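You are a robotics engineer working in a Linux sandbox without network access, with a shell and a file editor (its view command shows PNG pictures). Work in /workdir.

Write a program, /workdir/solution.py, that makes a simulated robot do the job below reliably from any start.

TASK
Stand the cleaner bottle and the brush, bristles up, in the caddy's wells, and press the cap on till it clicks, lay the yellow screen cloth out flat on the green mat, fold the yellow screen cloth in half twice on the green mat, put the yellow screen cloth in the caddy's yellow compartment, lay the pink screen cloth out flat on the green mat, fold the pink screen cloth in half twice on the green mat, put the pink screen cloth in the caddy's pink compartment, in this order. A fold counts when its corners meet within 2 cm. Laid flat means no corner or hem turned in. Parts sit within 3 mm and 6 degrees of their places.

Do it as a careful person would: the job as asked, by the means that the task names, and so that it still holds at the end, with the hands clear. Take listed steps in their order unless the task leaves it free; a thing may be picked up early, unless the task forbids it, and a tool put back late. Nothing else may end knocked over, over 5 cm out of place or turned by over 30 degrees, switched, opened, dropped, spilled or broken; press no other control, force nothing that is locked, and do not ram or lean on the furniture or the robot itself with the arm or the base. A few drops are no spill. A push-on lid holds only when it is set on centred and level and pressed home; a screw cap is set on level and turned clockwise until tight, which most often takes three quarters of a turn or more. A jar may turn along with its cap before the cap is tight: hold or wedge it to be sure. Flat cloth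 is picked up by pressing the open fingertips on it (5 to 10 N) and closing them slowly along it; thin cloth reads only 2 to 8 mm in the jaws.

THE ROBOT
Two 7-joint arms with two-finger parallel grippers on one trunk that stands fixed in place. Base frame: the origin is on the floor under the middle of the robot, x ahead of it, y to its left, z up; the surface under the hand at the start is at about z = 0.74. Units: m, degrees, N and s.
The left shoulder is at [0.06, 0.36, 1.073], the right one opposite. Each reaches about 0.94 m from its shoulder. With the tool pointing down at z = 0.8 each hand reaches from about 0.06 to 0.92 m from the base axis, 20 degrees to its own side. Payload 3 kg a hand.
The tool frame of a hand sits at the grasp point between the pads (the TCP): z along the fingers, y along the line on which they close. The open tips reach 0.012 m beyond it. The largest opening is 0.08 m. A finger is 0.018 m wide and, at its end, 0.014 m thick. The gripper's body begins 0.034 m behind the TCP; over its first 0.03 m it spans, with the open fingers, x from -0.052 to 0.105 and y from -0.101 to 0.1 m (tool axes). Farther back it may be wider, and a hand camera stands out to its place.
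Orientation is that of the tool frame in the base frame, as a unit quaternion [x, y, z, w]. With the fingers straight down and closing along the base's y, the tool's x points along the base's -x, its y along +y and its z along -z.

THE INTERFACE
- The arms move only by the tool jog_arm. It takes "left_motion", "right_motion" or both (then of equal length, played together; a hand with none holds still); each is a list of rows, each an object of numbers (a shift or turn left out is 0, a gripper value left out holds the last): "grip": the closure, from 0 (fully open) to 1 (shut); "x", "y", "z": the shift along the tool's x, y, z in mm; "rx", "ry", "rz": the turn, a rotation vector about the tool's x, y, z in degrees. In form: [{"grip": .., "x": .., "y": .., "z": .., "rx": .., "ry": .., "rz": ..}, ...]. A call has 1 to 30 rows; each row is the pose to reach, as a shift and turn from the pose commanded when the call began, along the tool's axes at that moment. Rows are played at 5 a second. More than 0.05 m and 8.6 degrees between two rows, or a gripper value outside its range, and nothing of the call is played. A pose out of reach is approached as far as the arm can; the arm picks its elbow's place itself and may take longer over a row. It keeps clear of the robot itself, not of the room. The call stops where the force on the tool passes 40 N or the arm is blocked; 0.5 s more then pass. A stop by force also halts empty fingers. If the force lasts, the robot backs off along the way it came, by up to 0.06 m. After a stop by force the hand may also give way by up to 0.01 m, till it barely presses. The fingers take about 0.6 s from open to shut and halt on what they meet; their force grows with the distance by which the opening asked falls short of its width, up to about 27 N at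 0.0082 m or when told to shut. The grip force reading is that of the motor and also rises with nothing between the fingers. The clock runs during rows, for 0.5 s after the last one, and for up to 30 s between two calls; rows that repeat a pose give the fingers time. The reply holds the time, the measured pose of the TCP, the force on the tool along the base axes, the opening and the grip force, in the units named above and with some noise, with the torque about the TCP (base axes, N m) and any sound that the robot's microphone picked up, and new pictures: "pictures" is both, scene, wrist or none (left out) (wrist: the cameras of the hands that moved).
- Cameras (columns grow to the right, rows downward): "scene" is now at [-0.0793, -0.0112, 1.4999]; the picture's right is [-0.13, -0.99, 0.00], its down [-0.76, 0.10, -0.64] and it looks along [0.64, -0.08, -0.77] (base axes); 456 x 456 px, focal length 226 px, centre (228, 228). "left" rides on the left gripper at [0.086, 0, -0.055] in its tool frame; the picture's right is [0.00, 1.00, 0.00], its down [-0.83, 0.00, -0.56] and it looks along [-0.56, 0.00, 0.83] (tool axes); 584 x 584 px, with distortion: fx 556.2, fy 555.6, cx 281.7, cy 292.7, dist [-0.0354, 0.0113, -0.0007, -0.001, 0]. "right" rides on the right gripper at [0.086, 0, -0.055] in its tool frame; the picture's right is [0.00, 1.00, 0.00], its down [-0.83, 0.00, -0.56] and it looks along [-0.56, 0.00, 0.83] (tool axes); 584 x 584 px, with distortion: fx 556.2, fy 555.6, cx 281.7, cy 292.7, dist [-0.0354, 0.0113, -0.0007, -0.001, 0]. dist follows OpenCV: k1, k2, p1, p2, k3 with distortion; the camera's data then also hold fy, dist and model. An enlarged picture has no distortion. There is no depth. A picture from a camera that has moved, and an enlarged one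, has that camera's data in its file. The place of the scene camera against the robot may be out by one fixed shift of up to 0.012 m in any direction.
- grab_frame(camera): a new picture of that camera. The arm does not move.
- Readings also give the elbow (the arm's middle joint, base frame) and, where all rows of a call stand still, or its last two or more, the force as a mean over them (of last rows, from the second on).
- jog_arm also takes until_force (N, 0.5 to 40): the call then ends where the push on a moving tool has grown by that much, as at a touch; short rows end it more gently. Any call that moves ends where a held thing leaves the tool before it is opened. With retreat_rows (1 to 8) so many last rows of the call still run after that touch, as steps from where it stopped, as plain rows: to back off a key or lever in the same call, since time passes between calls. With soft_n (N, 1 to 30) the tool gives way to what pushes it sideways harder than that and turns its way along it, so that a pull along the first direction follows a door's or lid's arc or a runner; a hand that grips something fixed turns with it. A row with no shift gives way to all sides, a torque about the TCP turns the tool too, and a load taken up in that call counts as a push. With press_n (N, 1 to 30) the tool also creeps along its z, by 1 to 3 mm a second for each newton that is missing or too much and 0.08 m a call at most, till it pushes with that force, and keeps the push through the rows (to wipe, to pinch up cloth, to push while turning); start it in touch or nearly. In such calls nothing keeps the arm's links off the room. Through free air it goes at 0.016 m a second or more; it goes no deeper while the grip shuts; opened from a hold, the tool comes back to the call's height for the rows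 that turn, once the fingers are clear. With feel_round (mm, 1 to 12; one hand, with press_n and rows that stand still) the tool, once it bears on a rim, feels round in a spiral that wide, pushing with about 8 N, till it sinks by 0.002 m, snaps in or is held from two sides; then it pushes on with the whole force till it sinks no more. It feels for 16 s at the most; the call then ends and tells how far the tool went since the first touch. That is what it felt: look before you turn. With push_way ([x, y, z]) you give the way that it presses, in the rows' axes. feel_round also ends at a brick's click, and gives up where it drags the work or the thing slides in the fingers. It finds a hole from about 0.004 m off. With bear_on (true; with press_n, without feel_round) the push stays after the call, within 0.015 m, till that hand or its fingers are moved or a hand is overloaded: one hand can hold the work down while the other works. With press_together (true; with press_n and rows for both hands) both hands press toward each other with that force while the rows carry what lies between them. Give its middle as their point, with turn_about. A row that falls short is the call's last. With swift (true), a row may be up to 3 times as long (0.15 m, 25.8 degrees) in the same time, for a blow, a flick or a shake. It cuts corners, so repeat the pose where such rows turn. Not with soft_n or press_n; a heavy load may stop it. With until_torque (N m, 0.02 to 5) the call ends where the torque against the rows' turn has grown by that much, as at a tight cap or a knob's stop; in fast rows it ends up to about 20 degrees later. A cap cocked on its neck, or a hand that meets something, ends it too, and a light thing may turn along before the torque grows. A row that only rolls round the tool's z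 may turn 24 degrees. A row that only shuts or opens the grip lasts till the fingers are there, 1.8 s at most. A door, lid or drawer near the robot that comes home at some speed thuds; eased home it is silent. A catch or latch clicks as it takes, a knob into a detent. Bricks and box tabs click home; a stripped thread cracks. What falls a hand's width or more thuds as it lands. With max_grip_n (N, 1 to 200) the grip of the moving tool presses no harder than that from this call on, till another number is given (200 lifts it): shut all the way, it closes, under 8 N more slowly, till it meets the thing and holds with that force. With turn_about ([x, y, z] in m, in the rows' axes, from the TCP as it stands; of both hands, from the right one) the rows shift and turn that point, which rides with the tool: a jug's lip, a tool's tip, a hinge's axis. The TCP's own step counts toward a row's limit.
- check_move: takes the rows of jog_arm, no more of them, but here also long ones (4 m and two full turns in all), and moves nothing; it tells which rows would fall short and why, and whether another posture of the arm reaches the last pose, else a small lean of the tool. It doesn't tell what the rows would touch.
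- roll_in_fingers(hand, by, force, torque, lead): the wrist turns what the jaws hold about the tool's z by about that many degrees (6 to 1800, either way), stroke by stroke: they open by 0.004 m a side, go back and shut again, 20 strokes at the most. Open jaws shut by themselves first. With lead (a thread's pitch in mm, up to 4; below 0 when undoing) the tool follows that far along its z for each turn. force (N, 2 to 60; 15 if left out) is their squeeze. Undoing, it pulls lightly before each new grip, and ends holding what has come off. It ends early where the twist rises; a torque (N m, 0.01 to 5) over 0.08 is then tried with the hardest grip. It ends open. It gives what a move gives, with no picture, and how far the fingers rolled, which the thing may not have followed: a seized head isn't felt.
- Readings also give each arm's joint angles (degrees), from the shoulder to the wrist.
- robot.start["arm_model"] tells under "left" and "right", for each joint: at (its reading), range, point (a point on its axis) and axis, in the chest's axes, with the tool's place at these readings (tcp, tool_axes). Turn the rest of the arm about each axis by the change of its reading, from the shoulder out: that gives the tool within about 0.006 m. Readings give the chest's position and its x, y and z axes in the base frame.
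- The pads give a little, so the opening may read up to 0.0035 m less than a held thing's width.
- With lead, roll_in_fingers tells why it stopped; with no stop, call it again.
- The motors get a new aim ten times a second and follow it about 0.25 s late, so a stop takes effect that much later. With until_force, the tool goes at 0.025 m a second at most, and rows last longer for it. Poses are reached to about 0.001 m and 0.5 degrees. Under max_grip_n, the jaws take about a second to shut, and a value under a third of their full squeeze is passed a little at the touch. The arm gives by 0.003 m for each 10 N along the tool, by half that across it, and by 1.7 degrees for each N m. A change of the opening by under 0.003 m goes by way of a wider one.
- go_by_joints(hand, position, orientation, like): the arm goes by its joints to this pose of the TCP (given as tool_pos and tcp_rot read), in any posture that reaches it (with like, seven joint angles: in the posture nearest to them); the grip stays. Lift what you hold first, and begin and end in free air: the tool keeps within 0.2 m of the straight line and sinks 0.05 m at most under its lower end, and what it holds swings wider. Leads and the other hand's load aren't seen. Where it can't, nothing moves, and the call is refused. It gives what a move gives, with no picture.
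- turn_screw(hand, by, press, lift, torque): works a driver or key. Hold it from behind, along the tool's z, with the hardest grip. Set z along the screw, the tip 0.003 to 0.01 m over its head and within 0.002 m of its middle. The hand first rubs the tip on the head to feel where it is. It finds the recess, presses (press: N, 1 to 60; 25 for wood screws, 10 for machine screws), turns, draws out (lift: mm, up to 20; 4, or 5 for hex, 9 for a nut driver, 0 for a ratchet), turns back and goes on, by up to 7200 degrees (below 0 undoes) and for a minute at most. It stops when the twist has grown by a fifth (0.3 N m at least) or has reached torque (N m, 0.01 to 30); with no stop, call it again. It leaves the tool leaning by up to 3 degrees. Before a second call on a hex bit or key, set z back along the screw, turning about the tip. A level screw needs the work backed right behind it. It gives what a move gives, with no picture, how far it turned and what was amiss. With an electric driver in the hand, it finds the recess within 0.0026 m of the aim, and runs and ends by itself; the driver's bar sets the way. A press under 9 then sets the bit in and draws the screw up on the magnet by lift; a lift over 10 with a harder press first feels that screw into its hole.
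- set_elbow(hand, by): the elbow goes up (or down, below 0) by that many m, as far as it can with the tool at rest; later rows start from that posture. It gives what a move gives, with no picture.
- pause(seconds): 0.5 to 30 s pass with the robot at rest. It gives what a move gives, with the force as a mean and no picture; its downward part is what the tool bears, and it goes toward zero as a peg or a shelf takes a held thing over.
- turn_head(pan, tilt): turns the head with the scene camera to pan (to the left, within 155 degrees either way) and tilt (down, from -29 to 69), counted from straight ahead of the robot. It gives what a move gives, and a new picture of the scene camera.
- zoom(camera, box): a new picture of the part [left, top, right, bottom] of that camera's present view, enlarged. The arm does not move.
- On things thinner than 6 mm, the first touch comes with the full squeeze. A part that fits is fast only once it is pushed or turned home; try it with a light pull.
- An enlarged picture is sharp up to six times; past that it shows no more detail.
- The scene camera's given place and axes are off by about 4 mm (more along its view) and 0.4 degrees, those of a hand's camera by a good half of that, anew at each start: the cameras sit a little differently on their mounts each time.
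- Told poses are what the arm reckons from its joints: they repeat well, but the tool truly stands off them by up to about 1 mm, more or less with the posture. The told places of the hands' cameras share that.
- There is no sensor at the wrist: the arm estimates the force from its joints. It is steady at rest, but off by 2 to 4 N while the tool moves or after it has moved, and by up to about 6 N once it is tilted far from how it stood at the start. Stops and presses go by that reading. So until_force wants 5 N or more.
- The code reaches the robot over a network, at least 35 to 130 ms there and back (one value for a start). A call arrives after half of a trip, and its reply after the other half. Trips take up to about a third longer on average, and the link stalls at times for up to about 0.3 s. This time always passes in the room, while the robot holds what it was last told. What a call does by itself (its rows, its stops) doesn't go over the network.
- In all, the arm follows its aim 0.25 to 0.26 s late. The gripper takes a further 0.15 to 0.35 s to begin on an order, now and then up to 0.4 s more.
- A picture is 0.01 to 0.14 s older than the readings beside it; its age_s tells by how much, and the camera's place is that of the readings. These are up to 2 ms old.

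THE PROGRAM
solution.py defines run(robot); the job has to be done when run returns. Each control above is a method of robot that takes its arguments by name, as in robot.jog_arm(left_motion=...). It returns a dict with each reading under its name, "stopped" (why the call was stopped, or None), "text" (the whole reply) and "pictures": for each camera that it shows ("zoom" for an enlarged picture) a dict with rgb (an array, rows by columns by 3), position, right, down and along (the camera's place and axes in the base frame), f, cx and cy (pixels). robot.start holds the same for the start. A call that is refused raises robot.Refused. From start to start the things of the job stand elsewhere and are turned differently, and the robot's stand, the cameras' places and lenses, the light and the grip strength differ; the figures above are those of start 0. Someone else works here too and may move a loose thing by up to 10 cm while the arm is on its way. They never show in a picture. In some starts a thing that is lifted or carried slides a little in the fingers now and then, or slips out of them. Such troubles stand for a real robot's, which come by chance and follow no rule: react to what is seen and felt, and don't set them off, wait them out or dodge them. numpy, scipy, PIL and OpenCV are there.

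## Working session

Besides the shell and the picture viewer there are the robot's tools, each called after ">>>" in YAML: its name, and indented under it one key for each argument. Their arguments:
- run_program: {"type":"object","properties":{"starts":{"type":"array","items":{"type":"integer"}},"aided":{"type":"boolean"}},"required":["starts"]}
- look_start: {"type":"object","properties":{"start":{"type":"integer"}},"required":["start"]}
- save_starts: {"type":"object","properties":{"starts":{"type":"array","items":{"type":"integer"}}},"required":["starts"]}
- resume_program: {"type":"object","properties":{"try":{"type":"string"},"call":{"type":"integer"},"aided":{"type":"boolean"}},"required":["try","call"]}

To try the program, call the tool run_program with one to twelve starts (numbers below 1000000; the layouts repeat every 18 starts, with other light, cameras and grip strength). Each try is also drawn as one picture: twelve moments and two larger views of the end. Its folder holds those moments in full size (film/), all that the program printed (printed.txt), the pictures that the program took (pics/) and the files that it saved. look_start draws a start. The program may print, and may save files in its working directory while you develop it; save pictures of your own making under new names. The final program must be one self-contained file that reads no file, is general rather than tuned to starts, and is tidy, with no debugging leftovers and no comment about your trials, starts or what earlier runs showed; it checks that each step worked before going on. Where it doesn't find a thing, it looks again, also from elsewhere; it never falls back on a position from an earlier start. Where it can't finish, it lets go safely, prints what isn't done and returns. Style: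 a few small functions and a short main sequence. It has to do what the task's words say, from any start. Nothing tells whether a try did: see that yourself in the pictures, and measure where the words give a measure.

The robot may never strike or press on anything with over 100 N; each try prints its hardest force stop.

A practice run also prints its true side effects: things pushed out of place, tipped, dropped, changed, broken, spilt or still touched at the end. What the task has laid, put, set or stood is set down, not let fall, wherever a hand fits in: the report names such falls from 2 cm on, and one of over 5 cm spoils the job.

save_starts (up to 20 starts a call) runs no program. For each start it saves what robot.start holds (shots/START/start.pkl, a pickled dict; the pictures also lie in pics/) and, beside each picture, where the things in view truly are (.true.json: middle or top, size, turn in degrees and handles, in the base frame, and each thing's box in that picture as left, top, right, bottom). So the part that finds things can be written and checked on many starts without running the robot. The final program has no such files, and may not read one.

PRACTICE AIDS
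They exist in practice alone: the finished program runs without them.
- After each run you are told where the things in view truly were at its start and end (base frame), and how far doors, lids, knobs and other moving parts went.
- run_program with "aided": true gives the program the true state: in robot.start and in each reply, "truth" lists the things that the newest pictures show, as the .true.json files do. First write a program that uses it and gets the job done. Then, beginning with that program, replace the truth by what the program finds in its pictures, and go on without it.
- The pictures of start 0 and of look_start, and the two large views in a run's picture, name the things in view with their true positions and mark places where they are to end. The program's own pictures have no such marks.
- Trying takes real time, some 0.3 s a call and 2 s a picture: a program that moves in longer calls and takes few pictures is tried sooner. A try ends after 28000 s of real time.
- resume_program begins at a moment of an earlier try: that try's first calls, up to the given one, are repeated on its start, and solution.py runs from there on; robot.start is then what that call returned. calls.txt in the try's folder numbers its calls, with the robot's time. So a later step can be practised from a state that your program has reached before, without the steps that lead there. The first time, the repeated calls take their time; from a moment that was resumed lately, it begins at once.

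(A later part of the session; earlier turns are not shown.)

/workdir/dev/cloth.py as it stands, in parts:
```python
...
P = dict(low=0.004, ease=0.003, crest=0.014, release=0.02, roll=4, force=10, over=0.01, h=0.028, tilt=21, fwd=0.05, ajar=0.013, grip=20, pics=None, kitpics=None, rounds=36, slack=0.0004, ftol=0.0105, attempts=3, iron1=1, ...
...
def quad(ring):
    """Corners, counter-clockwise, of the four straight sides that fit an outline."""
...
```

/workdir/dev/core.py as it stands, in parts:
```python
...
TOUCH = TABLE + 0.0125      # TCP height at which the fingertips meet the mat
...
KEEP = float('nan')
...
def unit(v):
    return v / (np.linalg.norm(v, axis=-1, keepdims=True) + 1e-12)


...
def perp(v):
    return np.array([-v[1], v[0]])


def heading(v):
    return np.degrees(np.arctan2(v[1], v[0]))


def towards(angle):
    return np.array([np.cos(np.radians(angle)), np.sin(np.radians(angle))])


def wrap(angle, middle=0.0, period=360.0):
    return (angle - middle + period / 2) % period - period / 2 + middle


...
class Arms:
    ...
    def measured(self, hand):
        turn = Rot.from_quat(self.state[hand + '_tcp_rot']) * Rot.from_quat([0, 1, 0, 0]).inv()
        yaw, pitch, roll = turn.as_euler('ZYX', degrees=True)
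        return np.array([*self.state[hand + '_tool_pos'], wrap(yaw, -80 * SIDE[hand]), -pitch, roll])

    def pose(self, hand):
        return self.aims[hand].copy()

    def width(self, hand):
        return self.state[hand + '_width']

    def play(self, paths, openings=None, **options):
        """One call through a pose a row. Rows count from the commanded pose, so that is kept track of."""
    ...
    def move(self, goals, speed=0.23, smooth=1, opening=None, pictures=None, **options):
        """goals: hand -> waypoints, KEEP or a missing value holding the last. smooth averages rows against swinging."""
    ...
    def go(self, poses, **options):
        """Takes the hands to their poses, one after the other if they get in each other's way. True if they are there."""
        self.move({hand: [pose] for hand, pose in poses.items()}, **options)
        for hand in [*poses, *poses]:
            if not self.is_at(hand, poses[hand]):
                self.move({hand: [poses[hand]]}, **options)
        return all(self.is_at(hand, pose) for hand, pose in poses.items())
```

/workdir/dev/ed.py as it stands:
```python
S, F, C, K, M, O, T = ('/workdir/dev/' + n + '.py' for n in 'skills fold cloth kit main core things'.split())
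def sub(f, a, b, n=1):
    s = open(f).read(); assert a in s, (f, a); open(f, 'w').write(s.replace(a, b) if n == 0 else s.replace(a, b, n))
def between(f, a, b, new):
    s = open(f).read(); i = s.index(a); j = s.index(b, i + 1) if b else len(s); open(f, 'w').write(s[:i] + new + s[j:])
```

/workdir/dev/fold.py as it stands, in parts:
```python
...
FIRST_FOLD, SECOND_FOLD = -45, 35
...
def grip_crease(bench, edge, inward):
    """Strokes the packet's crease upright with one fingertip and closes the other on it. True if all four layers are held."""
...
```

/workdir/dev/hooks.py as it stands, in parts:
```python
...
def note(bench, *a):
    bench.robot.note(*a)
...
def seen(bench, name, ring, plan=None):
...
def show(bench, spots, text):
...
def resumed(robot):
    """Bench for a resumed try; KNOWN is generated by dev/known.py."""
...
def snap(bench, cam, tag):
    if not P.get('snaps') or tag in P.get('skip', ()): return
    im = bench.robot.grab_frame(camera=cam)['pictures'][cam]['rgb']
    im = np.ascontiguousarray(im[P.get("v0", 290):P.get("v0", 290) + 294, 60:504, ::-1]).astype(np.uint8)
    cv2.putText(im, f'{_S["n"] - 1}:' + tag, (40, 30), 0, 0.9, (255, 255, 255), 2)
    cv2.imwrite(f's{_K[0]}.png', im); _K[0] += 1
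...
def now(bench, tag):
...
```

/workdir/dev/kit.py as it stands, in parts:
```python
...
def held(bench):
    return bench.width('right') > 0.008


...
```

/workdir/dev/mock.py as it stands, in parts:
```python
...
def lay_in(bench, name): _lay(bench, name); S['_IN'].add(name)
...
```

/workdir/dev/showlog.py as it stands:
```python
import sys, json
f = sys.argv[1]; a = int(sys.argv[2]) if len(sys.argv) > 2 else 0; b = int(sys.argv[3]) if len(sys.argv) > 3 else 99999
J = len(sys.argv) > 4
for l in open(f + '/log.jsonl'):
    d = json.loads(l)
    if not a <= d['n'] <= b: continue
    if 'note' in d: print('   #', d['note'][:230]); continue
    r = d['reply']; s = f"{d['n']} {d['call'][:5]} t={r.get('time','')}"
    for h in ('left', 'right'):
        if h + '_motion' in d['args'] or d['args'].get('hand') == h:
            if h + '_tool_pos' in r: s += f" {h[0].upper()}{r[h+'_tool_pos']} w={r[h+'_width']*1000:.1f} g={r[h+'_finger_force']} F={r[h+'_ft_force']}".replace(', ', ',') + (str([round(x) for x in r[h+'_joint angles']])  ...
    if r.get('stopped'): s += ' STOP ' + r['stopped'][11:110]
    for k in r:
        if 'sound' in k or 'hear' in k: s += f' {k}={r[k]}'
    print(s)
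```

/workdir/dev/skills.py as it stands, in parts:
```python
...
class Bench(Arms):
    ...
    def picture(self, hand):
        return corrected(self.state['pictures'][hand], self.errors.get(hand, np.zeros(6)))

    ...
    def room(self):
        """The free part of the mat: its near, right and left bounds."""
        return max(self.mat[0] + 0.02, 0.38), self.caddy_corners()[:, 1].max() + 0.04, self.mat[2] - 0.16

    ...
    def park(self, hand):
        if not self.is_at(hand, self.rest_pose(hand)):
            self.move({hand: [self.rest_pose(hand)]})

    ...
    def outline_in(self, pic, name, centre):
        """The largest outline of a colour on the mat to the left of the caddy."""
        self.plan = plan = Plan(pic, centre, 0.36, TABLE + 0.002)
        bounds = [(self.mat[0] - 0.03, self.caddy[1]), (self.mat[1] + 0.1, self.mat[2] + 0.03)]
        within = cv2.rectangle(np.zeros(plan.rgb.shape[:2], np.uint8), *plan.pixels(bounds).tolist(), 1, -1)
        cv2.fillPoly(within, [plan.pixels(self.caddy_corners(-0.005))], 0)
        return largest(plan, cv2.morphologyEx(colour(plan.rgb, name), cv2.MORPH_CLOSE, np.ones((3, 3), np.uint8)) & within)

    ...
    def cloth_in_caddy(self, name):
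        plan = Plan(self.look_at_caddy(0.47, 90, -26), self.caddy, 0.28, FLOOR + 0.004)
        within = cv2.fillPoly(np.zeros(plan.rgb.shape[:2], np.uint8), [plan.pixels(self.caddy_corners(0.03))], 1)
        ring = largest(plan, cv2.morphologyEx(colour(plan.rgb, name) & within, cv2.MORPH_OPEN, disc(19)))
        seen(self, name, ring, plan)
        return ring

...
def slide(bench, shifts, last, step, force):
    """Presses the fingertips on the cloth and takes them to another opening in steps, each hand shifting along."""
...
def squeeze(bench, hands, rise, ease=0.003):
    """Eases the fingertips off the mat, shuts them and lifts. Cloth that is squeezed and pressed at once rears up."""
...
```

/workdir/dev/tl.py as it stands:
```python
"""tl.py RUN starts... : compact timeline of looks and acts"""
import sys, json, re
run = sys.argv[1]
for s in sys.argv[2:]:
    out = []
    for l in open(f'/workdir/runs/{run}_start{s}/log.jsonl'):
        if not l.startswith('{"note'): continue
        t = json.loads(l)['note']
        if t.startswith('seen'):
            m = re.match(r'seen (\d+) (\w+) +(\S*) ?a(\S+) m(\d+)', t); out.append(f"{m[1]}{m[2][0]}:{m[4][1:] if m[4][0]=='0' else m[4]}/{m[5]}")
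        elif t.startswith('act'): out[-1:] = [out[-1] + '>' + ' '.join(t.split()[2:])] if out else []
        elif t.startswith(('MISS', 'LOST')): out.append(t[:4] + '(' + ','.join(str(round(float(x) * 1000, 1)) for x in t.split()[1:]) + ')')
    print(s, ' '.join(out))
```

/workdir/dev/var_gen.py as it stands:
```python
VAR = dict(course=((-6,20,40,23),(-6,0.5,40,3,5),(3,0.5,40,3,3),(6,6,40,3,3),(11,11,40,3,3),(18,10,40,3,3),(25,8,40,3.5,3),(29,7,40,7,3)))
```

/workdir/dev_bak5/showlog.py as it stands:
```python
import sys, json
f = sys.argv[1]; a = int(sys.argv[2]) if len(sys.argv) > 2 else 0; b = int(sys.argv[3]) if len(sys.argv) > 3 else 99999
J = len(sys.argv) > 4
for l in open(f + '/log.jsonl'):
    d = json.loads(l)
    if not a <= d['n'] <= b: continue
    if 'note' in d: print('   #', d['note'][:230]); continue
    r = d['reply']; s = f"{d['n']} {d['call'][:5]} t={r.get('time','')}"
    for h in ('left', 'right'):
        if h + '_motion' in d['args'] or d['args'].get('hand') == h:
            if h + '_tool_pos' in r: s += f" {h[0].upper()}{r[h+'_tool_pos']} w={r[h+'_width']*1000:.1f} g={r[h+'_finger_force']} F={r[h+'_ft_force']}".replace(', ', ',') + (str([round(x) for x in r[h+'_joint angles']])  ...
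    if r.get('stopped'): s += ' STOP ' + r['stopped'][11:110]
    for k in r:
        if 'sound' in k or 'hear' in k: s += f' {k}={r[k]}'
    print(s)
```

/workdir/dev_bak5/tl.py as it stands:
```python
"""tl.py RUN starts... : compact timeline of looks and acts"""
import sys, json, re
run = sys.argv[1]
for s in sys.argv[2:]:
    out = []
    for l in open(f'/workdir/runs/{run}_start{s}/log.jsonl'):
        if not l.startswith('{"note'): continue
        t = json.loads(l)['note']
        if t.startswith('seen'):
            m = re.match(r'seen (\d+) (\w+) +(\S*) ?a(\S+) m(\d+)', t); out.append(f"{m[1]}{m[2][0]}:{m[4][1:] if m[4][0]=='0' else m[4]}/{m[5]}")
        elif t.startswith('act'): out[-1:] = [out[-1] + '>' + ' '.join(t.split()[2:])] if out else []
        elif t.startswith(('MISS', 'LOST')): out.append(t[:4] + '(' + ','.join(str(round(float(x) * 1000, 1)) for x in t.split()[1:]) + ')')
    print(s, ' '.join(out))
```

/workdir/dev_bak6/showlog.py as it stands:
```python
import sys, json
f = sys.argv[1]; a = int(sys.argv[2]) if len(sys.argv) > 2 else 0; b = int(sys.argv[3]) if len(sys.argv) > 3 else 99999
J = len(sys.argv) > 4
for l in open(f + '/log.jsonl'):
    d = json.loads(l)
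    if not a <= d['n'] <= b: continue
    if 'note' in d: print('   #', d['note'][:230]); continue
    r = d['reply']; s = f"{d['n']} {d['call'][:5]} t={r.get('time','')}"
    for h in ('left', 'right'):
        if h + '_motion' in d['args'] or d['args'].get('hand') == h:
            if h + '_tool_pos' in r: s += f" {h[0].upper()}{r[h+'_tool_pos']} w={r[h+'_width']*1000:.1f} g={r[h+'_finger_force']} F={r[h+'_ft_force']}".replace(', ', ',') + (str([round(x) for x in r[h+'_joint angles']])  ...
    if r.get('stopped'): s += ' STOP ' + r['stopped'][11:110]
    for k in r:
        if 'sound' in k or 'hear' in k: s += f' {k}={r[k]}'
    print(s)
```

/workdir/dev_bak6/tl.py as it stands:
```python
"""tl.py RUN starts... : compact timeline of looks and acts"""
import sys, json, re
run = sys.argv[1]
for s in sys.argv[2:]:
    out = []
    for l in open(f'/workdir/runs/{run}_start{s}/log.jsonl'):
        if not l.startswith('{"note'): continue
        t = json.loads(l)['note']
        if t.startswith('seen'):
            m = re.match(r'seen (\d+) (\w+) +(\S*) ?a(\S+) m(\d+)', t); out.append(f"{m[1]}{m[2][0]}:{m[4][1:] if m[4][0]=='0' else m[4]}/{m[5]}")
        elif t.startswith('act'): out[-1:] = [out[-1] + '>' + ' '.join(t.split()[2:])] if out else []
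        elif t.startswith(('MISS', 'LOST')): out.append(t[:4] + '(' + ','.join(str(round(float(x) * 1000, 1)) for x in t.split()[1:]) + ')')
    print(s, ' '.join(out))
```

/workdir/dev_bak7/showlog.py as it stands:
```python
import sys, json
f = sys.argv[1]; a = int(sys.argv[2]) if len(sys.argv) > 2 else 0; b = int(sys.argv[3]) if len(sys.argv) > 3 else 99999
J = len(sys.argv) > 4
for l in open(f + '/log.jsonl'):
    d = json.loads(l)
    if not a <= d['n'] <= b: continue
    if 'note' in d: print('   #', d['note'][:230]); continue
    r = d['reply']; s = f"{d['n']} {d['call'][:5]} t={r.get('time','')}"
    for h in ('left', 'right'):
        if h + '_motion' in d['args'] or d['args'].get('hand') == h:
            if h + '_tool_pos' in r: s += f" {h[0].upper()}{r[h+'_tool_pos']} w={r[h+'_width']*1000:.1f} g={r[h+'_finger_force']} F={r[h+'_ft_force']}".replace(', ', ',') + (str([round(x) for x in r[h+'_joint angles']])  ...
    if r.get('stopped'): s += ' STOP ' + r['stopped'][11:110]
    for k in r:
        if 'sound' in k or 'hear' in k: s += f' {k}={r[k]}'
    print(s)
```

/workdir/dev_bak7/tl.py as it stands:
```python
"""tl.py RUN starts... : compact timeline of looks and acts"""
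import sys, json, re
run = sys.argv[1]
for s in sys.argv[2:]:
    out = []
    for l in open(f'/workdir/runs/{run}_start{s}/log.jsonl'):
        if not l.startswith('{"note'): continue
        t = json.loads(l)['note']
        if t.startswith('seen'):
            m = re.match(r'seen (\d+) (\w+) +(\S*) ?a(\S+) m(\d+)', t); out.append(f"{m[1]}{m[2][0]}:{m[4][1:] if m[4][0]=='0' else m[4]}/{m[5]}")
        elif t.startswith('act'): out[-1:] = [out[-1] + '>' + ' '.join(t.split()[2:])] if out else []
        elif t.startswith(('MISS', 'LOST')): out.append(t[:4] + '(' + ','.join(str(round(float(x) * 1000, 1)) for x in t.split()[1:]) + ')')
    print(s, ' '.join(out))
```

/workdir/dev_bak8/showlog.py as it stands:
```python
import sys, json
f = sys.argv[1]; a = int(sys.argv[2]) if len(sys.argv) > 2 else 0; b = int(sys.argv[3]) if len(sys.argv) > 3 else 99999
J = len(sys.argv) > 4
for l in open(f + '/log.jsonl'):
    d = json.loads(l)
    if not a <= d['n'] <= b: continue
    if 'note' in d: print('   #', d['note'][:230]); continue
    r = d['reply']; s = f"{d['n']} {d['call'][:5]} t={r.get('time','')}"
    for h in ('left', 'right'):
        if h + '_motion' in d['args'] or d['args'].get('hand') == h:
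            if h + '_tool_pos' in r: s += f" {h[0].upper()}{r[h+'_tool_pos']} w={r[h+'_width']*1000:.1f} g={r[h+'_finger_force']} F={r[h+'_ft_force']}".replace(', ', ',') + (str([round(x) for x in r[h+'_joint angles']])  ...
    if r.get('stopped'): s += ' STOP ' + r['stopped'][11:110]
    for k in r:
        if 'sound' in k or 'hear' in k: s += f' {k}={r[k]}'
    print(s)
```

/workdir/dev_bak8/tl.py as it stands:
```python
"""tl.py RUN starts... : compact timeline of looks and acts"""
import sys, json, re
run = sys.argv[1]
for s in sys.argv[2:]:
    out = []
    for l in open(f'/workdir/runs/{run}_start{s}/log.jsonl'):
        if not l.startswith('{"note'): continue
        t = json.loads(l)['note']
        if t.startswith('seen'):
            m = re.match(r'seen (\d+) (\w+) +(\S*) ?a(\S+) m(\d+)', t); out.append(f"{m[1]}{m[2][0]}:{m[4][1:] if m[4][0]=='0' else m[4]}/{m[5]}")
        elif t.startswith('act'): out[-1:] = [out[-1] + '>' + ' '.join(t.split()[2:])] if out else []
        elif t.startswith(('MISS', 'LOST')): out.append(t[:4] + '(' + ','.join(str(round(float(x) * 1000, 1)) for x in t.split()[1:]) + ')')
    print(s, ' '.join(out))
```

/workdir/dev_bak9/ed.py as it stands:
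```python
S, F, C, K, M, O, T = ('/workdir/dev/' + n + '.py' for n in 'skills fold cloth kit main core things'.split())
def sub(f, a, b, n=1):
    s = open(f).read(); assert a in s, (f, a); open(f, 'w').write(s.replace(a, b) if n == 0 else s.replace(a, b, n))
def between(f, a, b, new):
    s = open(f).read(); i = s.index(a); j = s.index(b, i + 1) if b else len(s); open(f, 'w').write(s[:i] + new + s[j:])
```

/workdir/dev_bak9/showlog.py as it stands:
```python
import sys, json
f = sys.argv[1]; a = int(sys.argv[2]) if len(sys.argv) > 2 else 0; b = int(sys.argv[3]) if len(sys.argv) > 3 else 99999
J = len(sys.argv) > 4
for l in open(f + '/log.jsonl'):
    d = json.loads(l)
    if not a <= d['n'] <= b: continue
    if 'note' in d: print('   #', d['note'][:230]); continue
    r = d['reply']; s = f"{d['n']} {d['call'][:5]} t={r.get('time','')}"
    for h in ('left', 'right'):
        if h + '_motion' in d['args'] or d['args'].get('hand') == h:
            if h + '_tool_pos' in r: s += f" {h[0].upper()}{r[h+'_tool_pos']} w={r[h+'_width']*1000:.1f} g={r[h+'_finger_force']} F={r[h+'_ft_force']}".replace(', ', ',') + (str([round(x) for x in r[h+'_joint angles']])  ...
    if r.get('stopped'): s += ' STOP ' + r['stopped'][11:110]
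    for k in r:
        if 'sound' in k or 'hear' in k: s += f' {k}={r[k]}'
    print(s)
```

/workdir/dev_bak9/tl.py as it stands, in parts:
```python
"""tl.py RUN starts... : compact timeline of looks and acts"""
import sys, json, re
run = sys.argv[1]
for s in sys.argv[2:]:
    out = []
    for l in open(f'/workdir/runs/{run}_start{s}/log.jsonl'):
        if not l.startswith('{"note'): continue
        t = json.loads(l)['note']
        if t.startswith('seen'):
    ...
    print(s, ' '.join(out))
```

```bash
cd /workdir; python3 dev/tl.py 071 84 85 86 87 88 89 90 91 92 93 94 95 | cut -c1-600
```

```text
84 0p:.27/39>aside 1y:.21/34>drag 2y:.28/45>h0.1N 3y:.31/25>x0.1 4y:.43/91>h0.1N 5y:.48/79>h0.6F 6y:.91/12>turn90 7y:.80/30>c1.7N 8y:.90/18>c2.6F 9y:.99/4>fold1 10y:.51/4>fold2 11y:.26/5>take 12y:.26/13>take 13y:.26/14>take 14y:.27/21> 15y:.27/21>h0.3F 16y:.27/32>drag 17y:.27/34>drag 18y:.25/44>drag
85 0p:.27/39>drag 1p:.13/22>aside 2y:.21/33>drag 3y:.28/114>c0.5F 4y:.39/50>c1.9N 5y:.47/44>h0.3F 6y:.83/29>turn-81 7y:.81/33>c1.6F 8y:1.00/8>fold1 9y:.52/5>fold2 10y:.26/6>take 11y:.26/7>take 12y:.27/9>take 13y:.27/6> 14y:.27/7>h0.3F 15y:.30/18>h0.2F 16y:.31/31>drag 17y:.37/156>x0.2 18y:.44/32>drag 19y:.35/27>drag
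86 0p:.37/31>aside 1y:.21/35>drag 2y:.34/51>drag 3y:.35/70>x0.2 4y:.50/41>h0.8F 5y:.98/13>c1.9F 6y:1.00/4>fold1 7y:.52/4>fold2 MISS(3.1,4.3) 8y:.40/11> 9y:.39/12>turn51 10y:.41/20>h0.2N MISS(0.0,3.5) 11y:.42/25>x0.2 12y:.33/89>h0.1N MISS(0.0,6.2) 13y:.34/53>h0.6F 14y:.45/62>c1.8N 15y:.94/13>turn-89 16y:.76/28>c1.8F MISS(0.0,2.7) 17y:.78/33>c1.7F 18y:.66/55>c1.1N 19y:.90/15>turn-77 20y:.78/37>c1.6N
87 0p:.30/57>aside 1y:.21/33>drag 2y:.39/41>h1.0F MISS(2.9,0.0) 3y:.41/35>c1.4F 4y:.73/30>c1.9N 5y:.93/8>c2.0F 6y:.95/15>turn171 7y:.83/25>c2.5F 8y:1.00/4>fold1 9y:.51/5>fold2 10y:.26/6>take 11y:.26/8>take 12y:.26/8>take 13y:.26/7> 14y:.26/7>h0.3F 15y:.28/20>drag 16y:.17/26>drag 17y:.17/49>drag 18y:.20/17>drag 19y:.29/57>drag
88 0p:.27/47>drag 1p:.24/28>aside 2y:.21/34>drag 3y:.42/94>c0.7N 4y:.63/47>c2.2F 5y:1.00/6>fold1 6y:.52/9>fold2 7y:.26/8>take 8y:.28/27>stowed 9p:.23/29>drag 10p:.31/25>drag 11p:.27/40>drag 12p:.29/91>x0.1 13p:.40/83>h0.6F MISS(4.6,0.0) 14p:.42/87>h0.6F MISS(7.3,0.0) 15p:.42/46>h0.6F 16p:.42/29>drag 17p:.27/39>h0.4N 18p:.33/70>h0.2N
89 0p:.32/40>drag 1p:.19/65>aside 2y:.21/34>drag 3y:.31/30>drag 4y:.40/79>h0.6F 5y:.97/7>c2.0F 6y:.99/5>fold1 7y:.52/6>fold2 8y:.26/6>take 9y:.26/11> 10y:.26/11>h0.3F 11y:.28/21>drag 12y:.34/46>x0.2 13y:.36/52>h0.1F 14y:.33/61>drag 15y:.30/43>drag 16y:.32/89>x0.1
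90 0p:.26/61>aside 1y:.21/33>drag 2y:.43/59>h0.7F MISS(2.5,0.0) 3y:.44/106>c1.1F 4y:.95/11>c1.8F 5y:.97/22>turn95 6y:.85/30>c1.9N 7y:.99/8>fold1 8y:.51/4>fold2 9y:.26/4>take 10y:.26/6>take 11y:.27/10>take 12y:.28/4> 13y:.28/4>h0.3N MISS(0.0,2.9) 14y:.27/5>h0.3F 15y:.28/11>drag 16y:.31/20>drag 17y:.38/74>h0.2N 18y:.46/838>h0.8F 19y:.80/7>turn92 20y:.60/20>c1.4N
91 0p:.30/37>drag 1p:.19/33>aside 2y:.21/33>drag 3y:.29/28>drag MISS(0.3) 4y:.31/37>drag MISS(0.0) 5y:.31/47>drag 6y:.27/58>drag 7y:.31/57>x0.2 8y:.38/34>h0.3F 9y:.59/51>turn-86 10y:.55/22>h0.7F 11y:.90/16>turn159 12y:.65/32>h0.7N 13y:.76/19>c1.8F 14y:.85/8>turn169 15y:.69/30>c1.9N 16y:.81/4>c2.4F 17y:.99/6>c1.9F 18y:1.01/5>fold1 19y:.52/5>fold2
92 0p:.34/36>drag 1p:.21/24>aside 2y:.20/32>drag 3y:.48/58>c0.9N MISS(6.5,0.0) 4y:.55/34>h0.7F 5y:.69/27>turn93 6y:.71/23>c2.2F 7y:.98/7>fold1 8y:.51/4>fold2 9y:.26/4>take 10y:.32/19>stowed 11p:.21/24>drag 12p:.31/28>x0.2 13p:.44/27>h0.3F 14p:.82/20>c1.5N MISS(3.0,0.0) 15p:.88/16>turn99 16p:.78/21>c1.2N 17p:.84/27>c2.4F 18p:.99/4>fold1 19p:.50/4>fold2 20p:.25/4>take
93 0p:.27/41>drag 1p:.26/27>aside 2y:.21/33>drag 3y:.37/39>h0.2F 4y:.40/58>c0.9F 5y:.42/31>x0.2 6y:.76/31>c1.9F 7y:.96/14>c2.1F 8y:1.00/5>fold1 9y:.51/5>fold2 10y:.26/12> 11y:.26/12>drag 12y:.22/31>drag 13y:.20/41>drag 14y:.47/83>c0.8F 15y:.67/27>h0.6F 16y:.88/26>turn-179 17y:.71/19>c2.3F 18y:.98/12>c2.0F 19y:.99/12>turn-85
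94 0p:.27/42>drag 1p:.23/47>aside 2y:.21/33>drag 3y:.34/38>x0.2 4y:.51/73>c1.6F 5y:1.00/6>fold1 6y:.51/4>fold2 7y:.26/12>take 8y:.26/10>take 9y:.25/5>take 10y:.25/5> 11y:.25/5>drag 12y:.18/29>drag 13y:.36/55>x0.1 14y:.42/73>drag 15y:.43/96>x0.1 16y:.48/27>h0.3F 17y:.45/60>x0.2
95 0p:.28/39>drag 1p:.14/17>aside 2y:.21/35>drag 3y:.42/85>h0.3N 4y:.57/105>c2.3F 5y:1.00/6>fold1 6y:.52/4>fold2 7y:.27/7>take 8y:.26/8>take 9y:.26/8>take 10y:.26/8> 11y:.26/8>h0.3N 12y:.36/40>turn90 13y:.34/23>h0.4N MISS(2.6,0.0) 14y:.34/26>h0.5N 15y:.37/31>x0.2 16y:.29/96>drag MISS(0.5) 17y:.32/111>drag 18y:.35/49>x0.2 19y:.45/25>drag 20y:.37/47>drag
```

```bash
cd /workdir; cat dev/sn.py; for s in 84 85 87 88 90 92 95; do echo $s $(ls runs/071_start$s/s*.png | wc -l); done
```

```text
"""sn.py RUN cols start:first:last ... : snaps side by side"""
import sys, os, cv2, numpy as np
run, cols, ims = sys.argv[1], int(sys.argv[2]), []
for a in sys.argv[3:]:
    s, i, j = map(int, a.split(':'))
    for k in range(i, j + 1):
        f = f'/workdir/runs/{run}_start{s}/s{k}.png'
        if os.path.exists(f):
            ims.append(cv2.resize(cv2.imread(f), (222, 147), interpolation=cv2.INTER_AREA)); cv2.putText(ims[-1], f'{s}.{k}', (2, 142), 0, 0.45, (255, 255, 0), 1)
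ims += [np.zeros_like(ims[0])] * (-len(ims) % cols)
cv2.imwrite('/workdir/view/a.png', np.vstack([np.hstack(ims[i:i + cols]) for i in range(0, len(ims), cols)]))
84 12
85 12
87 12
88 7
90 12
92 10
95 12
```

```bash
cd /workdir
python3 dev/sn.py 071 6 84:0:5 85:0:5 87:0:5 88:0:5 90:0:5 95:0:5
```

```text
(no output)
```

View /workdir/view/a.png

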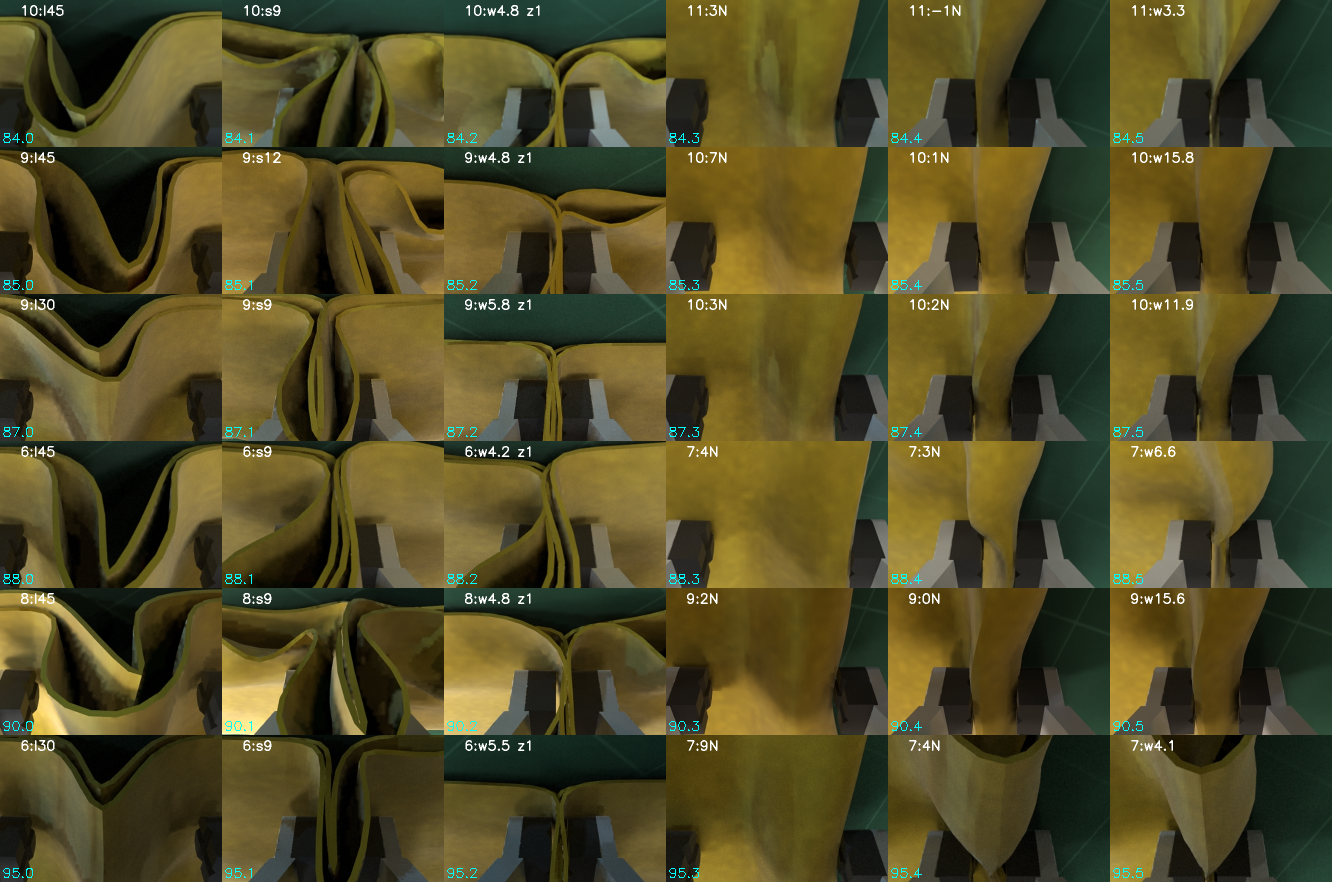

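```bash
cd /workdir; ls runs/071_start90/pics | grep -v json | tail -60 | tr '\n' ' '; python3 dev/showlog.py runs/071_start95 92 128 | cut -c1-200
```

```text
064_right.png 074_left.png 074_right.png 089_left.png 089_right.png 102_left.png 102_right.png 109_left.png 109_right.png 125_left.png 125_right.png 133_scene.png 135_scene.png 142_left.png 142_right.png 150_left.png 152_left.png 156_left.png 158_scene.png 160_scene.png 163_left.png 163_right.png 172_right.png 176_right.png 178_right.png 179_scene.png 182_left.png 182_right.png 191_right.png 195_right.png 197_right.png 198_scene.png 201_left.png 201_right.png 210_right.png 214_right.png 216_right.png 217_scene.png 220_left.png 220_right.png 223_left.png 223_right.png 232_left.png 232_right.png 246_left.png 246_right.png 256_left.png 256_right.png 258_left.png 258_right.png 267_left.png 267_right.png 269_left.png 269_right.png 281_left.png 281_right.png 293_left.png 293_right.png 299_left.png 299_right.png 92 jog_a t=222.3 L[0.794,0.142,0.8315] w=19.9 g=0.0 F=[2.4,-2.8,1.3] R[0.609,-0.0459,0.8318] w=19.9 g=0.0 F=[1.3,0.1,1.0]
93 jog_a t=224.8 L[0.628,0.0433,1.0993] w=79.7 g=0.0 F=[-2.0,-4.0,0.5] R[0.5287,-0.2599,1.0311] w=79.7 g=0.0 F=[1.9,1.8,1.9]
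   # shape 6 yellow 0.53 [4, 6, 294, 295, 296, 297] [151, 299, 150, 297] 4
   # seen 6 yellow 0.53 a0.52 m4 [[0.493, 0.039, 0.741], [0.492, 0.042, 0.743], [0.692, 0.257, 0.747], [0.694, 0.258, 0.741]] [0.1509999930858612, 0.29899999499320984, 0.15000000596046448, 0.296999990
   # act 6 fold2
   # draw {"lift": 0.03, "slot": 0.009, "zip": 1, "rel2": 0.012, "op2": 0.035}
94 jog_a t=228.0 L[0.5999,0.1416,0.823] w=59.5 g=0.0 F=[1.2,-0.7,3.4] R[0.687,0.0572,0.8199] w=59.8 g=0.1 F=[1.8,-0.5,2.1]
95 jog_a t=229.1 R[0.6877,0.0572,0.7592] w=59.8 g=0.1 F=[2.3,0.0,0.8]
96 jog_a t=232.9 R[0.6876,0.0585,0.7554] w=12.7 g=2.1 F=[2.4,0.1,10.4]
97 jog_a t=235.3 R[0.6862,0.0578,0.762] w=4.1 g=22.8 F=[1.4,2.2,0.9]
98 jog_a t=237.3 L[0.6254,0.1177,0.7587] w=59.5 g=0.1 F=[1.6,-1.0,3.4] R[0.6864,0.0581,0.7818] w=4.1 g=23.1 F=[2.1,0.8,2.0]
99 grab_ t=
100 jog_a t=240.1 L[0.6254,0.1179,0.7588] w=8.9 g=0.1 F=[1.7,-1.2,3.0]
101 grab_ t=
102 jog_a t=241.9 L[0.6014,0.1419,0.759] w=9.1 g=0.5 F=[1.0,-2.7,1.2] R[0.6862,0.0581,0.764] w=4.1 g=23.5 F=[0.8,-0.6,3.9]
103 jog_a t=243.6 L[0.6012,0.1418,0.7591] w=5.5 g=19.9 F=[0.9,-2.0,2.5]
104 grab_ t=
   # held 0.0055 0.0041 35
105 jog_a t=249.6 L[0.3992,0.0824,0.9197] w=5.5 g=19.7 F=[3.1,1.3,3.4] R[0.3988,-0.0361,0.9197] w=4.1 g=23.6 F=[0.1,1.0,0.7]
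106 grab_ t=
   # now hang 24 [[-5,-4,-3],[-10,-2,5],[13,5,2],[4,1,-3]] top 0.941 [(3, 167, 5.5), (1, 167, 4.1)]
107 jog_a t=255.7 L[0.6348,0.1274,0.766] w=5.8 g=20.5 F=[1.1,-4.1,5.2] R[0.7026,0.03,0.7646] w=4.3 g=21.8 F=[1.6,0.9,5.1]
108 grab_ t=
   # now set 14 [[-1,-5,2],[1,-5,3],[2,8,-3],[-1,1,-2]] top 0.788 [(5, 14, 5.8), (5, 12, 4.3)]
109 jog_a t=256.9 L[0.6338,0.1286,0.7638] w=34.8 g=0.1 F=[1.4,-1.4,2.3] R[0.7026,0.03,0.7637] w=35.5 g=0.0 F=[1.3,0.9,2.8]
110 jog_a t=258.3 L[0.6339,0.1284,0.8321] w=34.8 g=0.0 F=[1.7,0.0,3.8] R[0.7027,0.0301,0.8316] w=35.5 g=0.0 F=[0.4,0.1,2.0]
111 jog_a t=261.3 L[0.6064,-0.002,1.0985] w=79.9 g=0.0 F=[1.6,-3.7,1.8] R[0.5293,-0.2593,1.0303] w=79.9 g=0.1 F=[0.1,0.6,2.1]
   # shape 7 yellow 0.28 [2, 6, 7, 9, 14, 14] [158, 151, 150, 152] 7
   # seen 7 yellow 0.28 a0.27 m7 [[0.531, 0.09, 0.746], [0.533, 0.09, 0.747], [0.534, 0.103, 0.741], [0.531, 0.095, 0.742]] [0.15800000727176666, 0.1509999930858612, 0.15000000596046448, 0.15199999511
   # act 7 take
112 jog_a t=263.4 L[0.5299,0.3009,1.0308] w=79.9 g=0.0 F=[2.4,-3.0,0.2]
113 jog_a t=268.2 R[0.6735,0.0848,0.8236] w=64.1 g=0.0 F=[1.2,-0.2,1.5]
114 jog_a t=269.3 R[0.6738,0.0852,0.7741] w=64.1 g=0.1 F=[1.8,-0.6,2.0]
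115 jog_a t=271.5 R[0.6736,0.0851,0.7558] w=64.1 g=0.1 F=[1.1,0.4,4.3]
116 jog_a t=273.1 R[0.6699,0.0835,0.7559] w=55.0 g=0.1 F=[1.4,2.9,4.7]
117 jog_a t=274.6 R[0.667,0.0811,0.7589] w=51.6 g=0.1 F=[1.9,0.0,6.2]
118 jog_a t=276.2 R[0.6648,0.0805,0.7618] w=48.5 g=0.1 F=[3.3,1.1,8.6]
119 grab_ t=
120 jog_a t=277.6 R[0.663,0.0798,0.7616] w=42.2 g=0.1 F=[2.4,1.7,7.1]
121 jog_a t=278.9 R[0.6638,0.0802,0.7606] w=42.7 g=0.1 F=[1.0,0.5,3.0]
122 jog_a t=281.3 R[0.6755,0.0865,0.7588] w=10.6 g=3.8 F=[1.6,0.4,3.5] STOP row 9 (right hand): the held thing left the tool; the commanded pose is now the measured one
123 grab_ t=
124 jog_a t=283.2 R[0.6757,0.087,0.7587] w=4.1 g=21.8 F=[1.8,0.4,3.6]
125 grab_ t=
126 grab_ t=
   # now shut 24 [[-5,-9,1],[13,7,2],[-2,5,-3],[-5,-3,-2]] top 0.788 [(1, 278, 79.9), (4, 6, 4.1)]
   # packet 0.0041
127 jog_a t=284.5 R[0.6757,0.0869,0.7586] w=30.0 g=0.1 F=[1.7,0.0,2.7]
128 jog_a t=285.4 R[0.6751,0.0863,0.8319] w=30.0 g=0.0 F=[3.7,0.2,0.9]
```

```bash
cd /workdir; python3 - <<'EOF'
import cv2, numpy as np, glob
ims=[]
for f in ('runs/071_start90/pics/163_left.png','runs/071_start90/pics/172_right.png','runs/071_start90/pics/176_right.png'):
    ims.append(cv2.imread(f))
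ims[0]=cv2.resize(ims[0][130:422,146:438],(584,584),interpolation=cv2.INTER_CUBIC)
cv2.imwrite('view/a.png', np.hstack([cv2.resize(i,(440,440),interpolation=cv2.INTER_AREA) for i in ims]))
EOF
```

```text
(no output)
```

View /workdir/view/a.png

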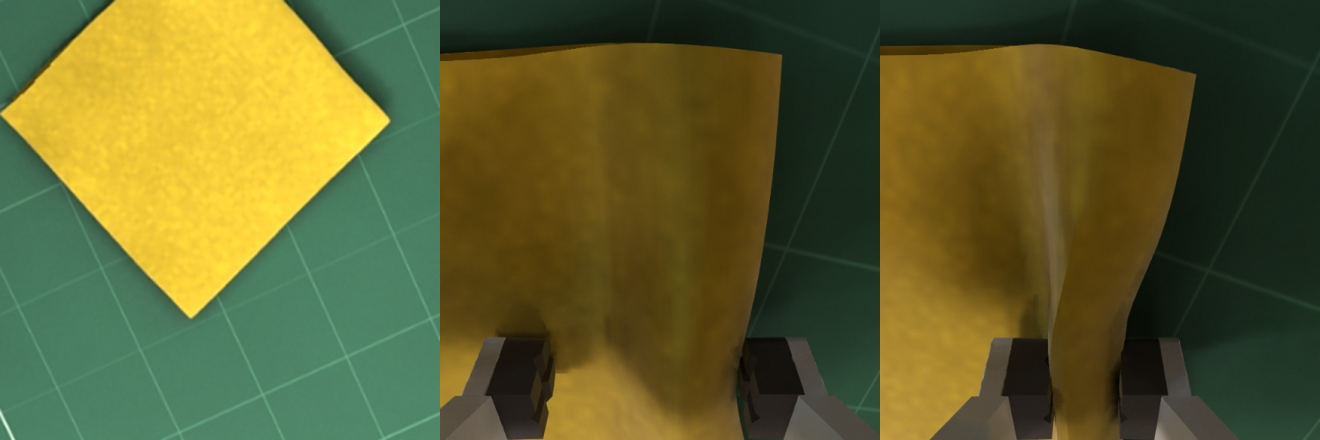

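```bash
cd /workdir; cat dev/known.py dev/rep.py dev/var.sh; echo ----; cat dev/h16.py; echo ---; grep -n "time\| 111 \|^111\|^110" runs/071_start95/calls.txt | head; sed -n 105,113p runs/071_start95/calls.txt | cut -c1-150
```

```text
"""known.py run:start:call[:tag] ... -> dev/known_gen.py"""
import sys, json, re
out = []
for i, a in enumerate(sys.argv[1:]):
    run, s, call = a.split(':')[:3]
    L = [json.loads(l) for l in open(f'/workdir/runs/{run}_start{s}/log.jsonl')]
    total = len([l for l in open(f'/workdir/runs/{run}_start{s}/calls.txt') if re.match(r'\s*\d', l)])
    R = [d for d in L if 'reply' in d]
    n = total if call == 'end' else int(call)
    r = R[n - (total - len(R)) - 1]['reply']
    errors = eval([d['note'] for d in L if d.get('note', '').startswith('errors')][0][7:])
    cad = [d['note'] for d in L if d.get('note', '').startswith('caddy')]
    if cad: caddy = eval(cad[0][6:])
    else:
        t = [t for d in R for t in d['reply'].get('truth', []) if t['name'] == 'cleaning caddy'][0]; caddy = t['centre'][:2] + [t['yaw']]
    out.append(dict(start=int(s), tag=i, key=r['left_tool_pos'] + r['right_tool_pos'] + [r['time'] * 0.01], errors=errors, caddy=caddy))
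    print(f'runs/{run}_start{s}', n, r['time'])
open('/workdir/dev/known_gen.py', 'w').write('\nKNOWN = ' + repr(out) + '\n')

def report(bench, name, tag, guess, height=0.45):
    ring = bench.find_cloth(name, guess, height)
    seen(bench, name, ring, []); show(bench, {}, tag)
    t = truth(bench.robot.last_truth, name + ' screen cloth'); K = np.array(t['own_corners'])
    D = sorted(round(1000 * np.linalg.norm(K[i] - K[j])) for i, j in combinations(range(4), 2))
    Q = quad(ring)
    print(tag, D, 'z', (K[:, 2] * 1000 - 740).round().tolist(), 'sides', (side_lengths(Q) * 1000).round().tolist(), 'misfit', round(misfit(ring, Q) * 1000), 'open', t['lies_open'], 't', bench.state['time'])
    return Q

#!/bin/bash
# var.sh "dict(...)" experiment.py
cd /workdir/dev; echo "
VAR = $1" > var_gen.py; ./mk2.sh known_gen.py var_gen.py $2
----

def tips_pose(edge, inward, yaw, tips, pitch):
    x0, z0, x1, z1 = np.array(tips) / 1000
    tilt = np.arctan2(z1 - z0, x1 - x0)
    at = edge + inward * ((x0 + x1) / 2 - 0.0125 * np.sin(tilt))
    return np.array([*at, TABLE + (z0 + z1) / 2 + 0.0125 * np.cos(tilt) + 0.008 * np.sin(np.radians(abs(pitch))), yaw, pitch, -np.degrees(tilt)]), np.hypot(x1 - x0, z1 - z0)

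def run(robot):
    robot, bench, start, tag = resumed(robot); name = 'yellow'
    P.update(snaps=1); crease = np.array([-1.0, 0]); V = dict(dict(pitch=-12, stow=0), **VAR); print(VAR)
    ring = bench.outline_in(bench.picture("left"), name, np.array([0.51, 0.0])); corners = quad(ring)
    a, b = max(zip(corners, np.roll(corners, -1, axis=0)), key=lambda side: sum(side) @ crease)
    middle, inward = (a + b) / 2, perp(unit(b - a)); yaw = wrap(heading(inward) + 90, 45)
    pose, width = tips_pose(middle, inward, yaw, V['course'][0][:4], V['pitch'])
    bench.park('left'); bench.go({'right': pose + (0, 0, 0.05, 0, 0, 0)}, opening=width, max_grip_n=200); bench.move({'right': [pose]}, speed=0.1)
    for prev, nxt in zip(V['course'], V['course'][1:]):
        rows = [tips_pose(middle, inward, yaw, t, V['pitch']) for t in np.linspace(prev[:4], nxt[:4], nxt[4] + 1)[1:]]
        bench.play({'right': [r[0] + (0, 0, 0, 0.6 * (i % 2), 0, 0) for i, r in enumerate(rows + rows[-1:] * 2)]}, {'right': [r[1] for r in rows]})
        snap(bench, 'right', f"{nxt[:4]} {bench.state['right_ft_force'][2]:.0f}N".replace(', ', ','))
    bench.move({'right': [()]}, opening=0, max_grip_n=P['grip']); snap(bench, 'right', f"w{bench.width('right') * 1000:.1f}"); now(bench, 'shut')
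    bench.move({'right': [(*(middle + inward * 0.07), 0.85, KEEP, KEEP, 0), (*(middle + inward * 0.12), 0.94)]}, speed=0.1, smooth=3); snap(bench, 'right', 'hang'); now(bench, 'hang')
    if V['stow']: lay_in(bench, name); now(bench, "end"); bench.cloth_in_caddy(name); show(bench, {}, "")
---
110:110 258.3 s jog_arm
111:111 261.3 s jog_arm
105 249.6 s jog_arm
106 249.7 s grab_frame
107 255.7 s jog_arm
108 255.8 s grab_frame
109 256.9 s jog_arm
110 258.3 s jog_arm
111 261.3 s jog_arm
112 263.4 s jog_arm
113 268.2 s jog_arm
```

```bash
cd /workdir; cat > /tmp/e.py <<'EOF'
exec(open('/workdir/dev/ed.py').read())
between(F, '# Taking up the packet', "# The right hand's course", '')
between(F, 'def grip_crease', 'def take_packet', '''def grip_crease(bench, edge, inward):
    """Draws the packet's top layer back with one fingertip, which curls the crease up, and closes the other on that.

    True if all four layers are held.
    """
    span = P['pin'] + 0.016
    above = (*(edge + inward * (P['pin'] - span / 2)), TOUCH + 0.06, wrap(heading(inward) + 90, 45), -12, 0)
    bench.park('left')
    if not bench.go({'right': above}, opening=span, max_grip_n=200):
        return False
    bench.move({'right': [(KEEP, KEEP, TOUCH + 0.012)]}, speed=0.1)
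    bench.play({'right': [bench.pose('right')] * 6}, press_n=P['pf'])
    snap(bench, 'right', f"pin{P['pin'] * 1000:.0f} z{(bench.measured('right')[2] - TOUCH) * 1000:.1f}")
    bench.move({'right': [bench.pose('right')[:2] + inward * P['curl']]}, speed=0.01, press_n=P['pf'])
    snap(bench, 'right', f"curl{P['curl'] * 1000:.0f}")
    slide(bench, {'right': inward * ((span - 0.012) / 2 - P['fwd'])}, 0.012, 0.004, P['pf'])
    snap(bench, 'right', 'slid')
    squeeze(bench, ['right'], 0.002, 0.002)
    snap(bench, 'right', f"w{bench.width('right') * 1000:.1f}"); now(bench, 'shut')
    note(bench, 'packet', bench.width('right'))
    if 0.0043 < bench.width('right') < 0.0085:
        return True
    bench.move({'right': [()]}, opening=0.03)
    bench.move({'right': [(KEEP, KEEP, TOUCH + 0.08)]})
    return False


''')
between(F, '    bench.move({\'right\': [(KEEP, KEEP, low + 0.004', '    if 0.0038', '''    bench.move({'right': [(KEEP, KEEP, low + 0.004, KEEP, pitch)], 'left': [(*hem, low, KEEP, pitch)]}, speed=0.04)
    bench.move({'left': [()]}, opening=0, max_grip_n=P['grip'])
    snap(bench, 'left', f"w{bench.width('left') * 1000:.1f}")
''')
open('/workdir/dev/h17.py', 'w').write('''

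def run(robot):
    robot, bench, start, tag = resumed(robot); name = 'yellow'
    P.update(snaps=1, pin=0.023, curl=0.006, pf=6, fwd=0, stow=0); P.update(VAR); print(VAR)
    ring = bench.outline_in(bench.picture("left"), name, np.array([bench.mat[0] + 0.15, bench.room()[1] + 0.1])); seen(bench, name, ring)
    ok = take_packet_once(bench, name, quad(ring)); now(bench, 'hang')
    if ok and P['stow']:
        lay_in(bench, name); now(bench, "end"); bench.cloth_in_caddy(name); show(bench, {}, "")
    for l in open('log.jsonl'):
        if l.startswith(('{"note": "now', '{"note": "packet', '{"note": "shape')): print(_json.loads(l)['note'][:90])

def take_packet_once(bench, name, corners):
    a, b = max(zip(corners, np.roll(corners, -1, axis=0)), key=lambda side: sum(side) @ towards(SECOND_FOLD))
    middle, inward = (a + b) / 2, perp(unit(b - a))
    if grip_crease(bench, middle, inward):
        bench.move({'right': [(*(middle + inward * 0.07), 0.85, KEEP, KEEP, 0), (*(middle + inward * 0.12), 0.94)]}, speed=0.1, smooth=3)
        return True
''')
EOF
python3 /tmp/e.py; python3 dev/known.py 071:95:111 071:84:158 071:90:130; bash dev/var.sh "dict(stow=1)" h17.py
```

```text
runs/071_start95 111 261.3
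runs/071_start84 158 410.9
runs/071_start90 130 312.7
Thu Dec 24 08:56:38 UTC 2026
```

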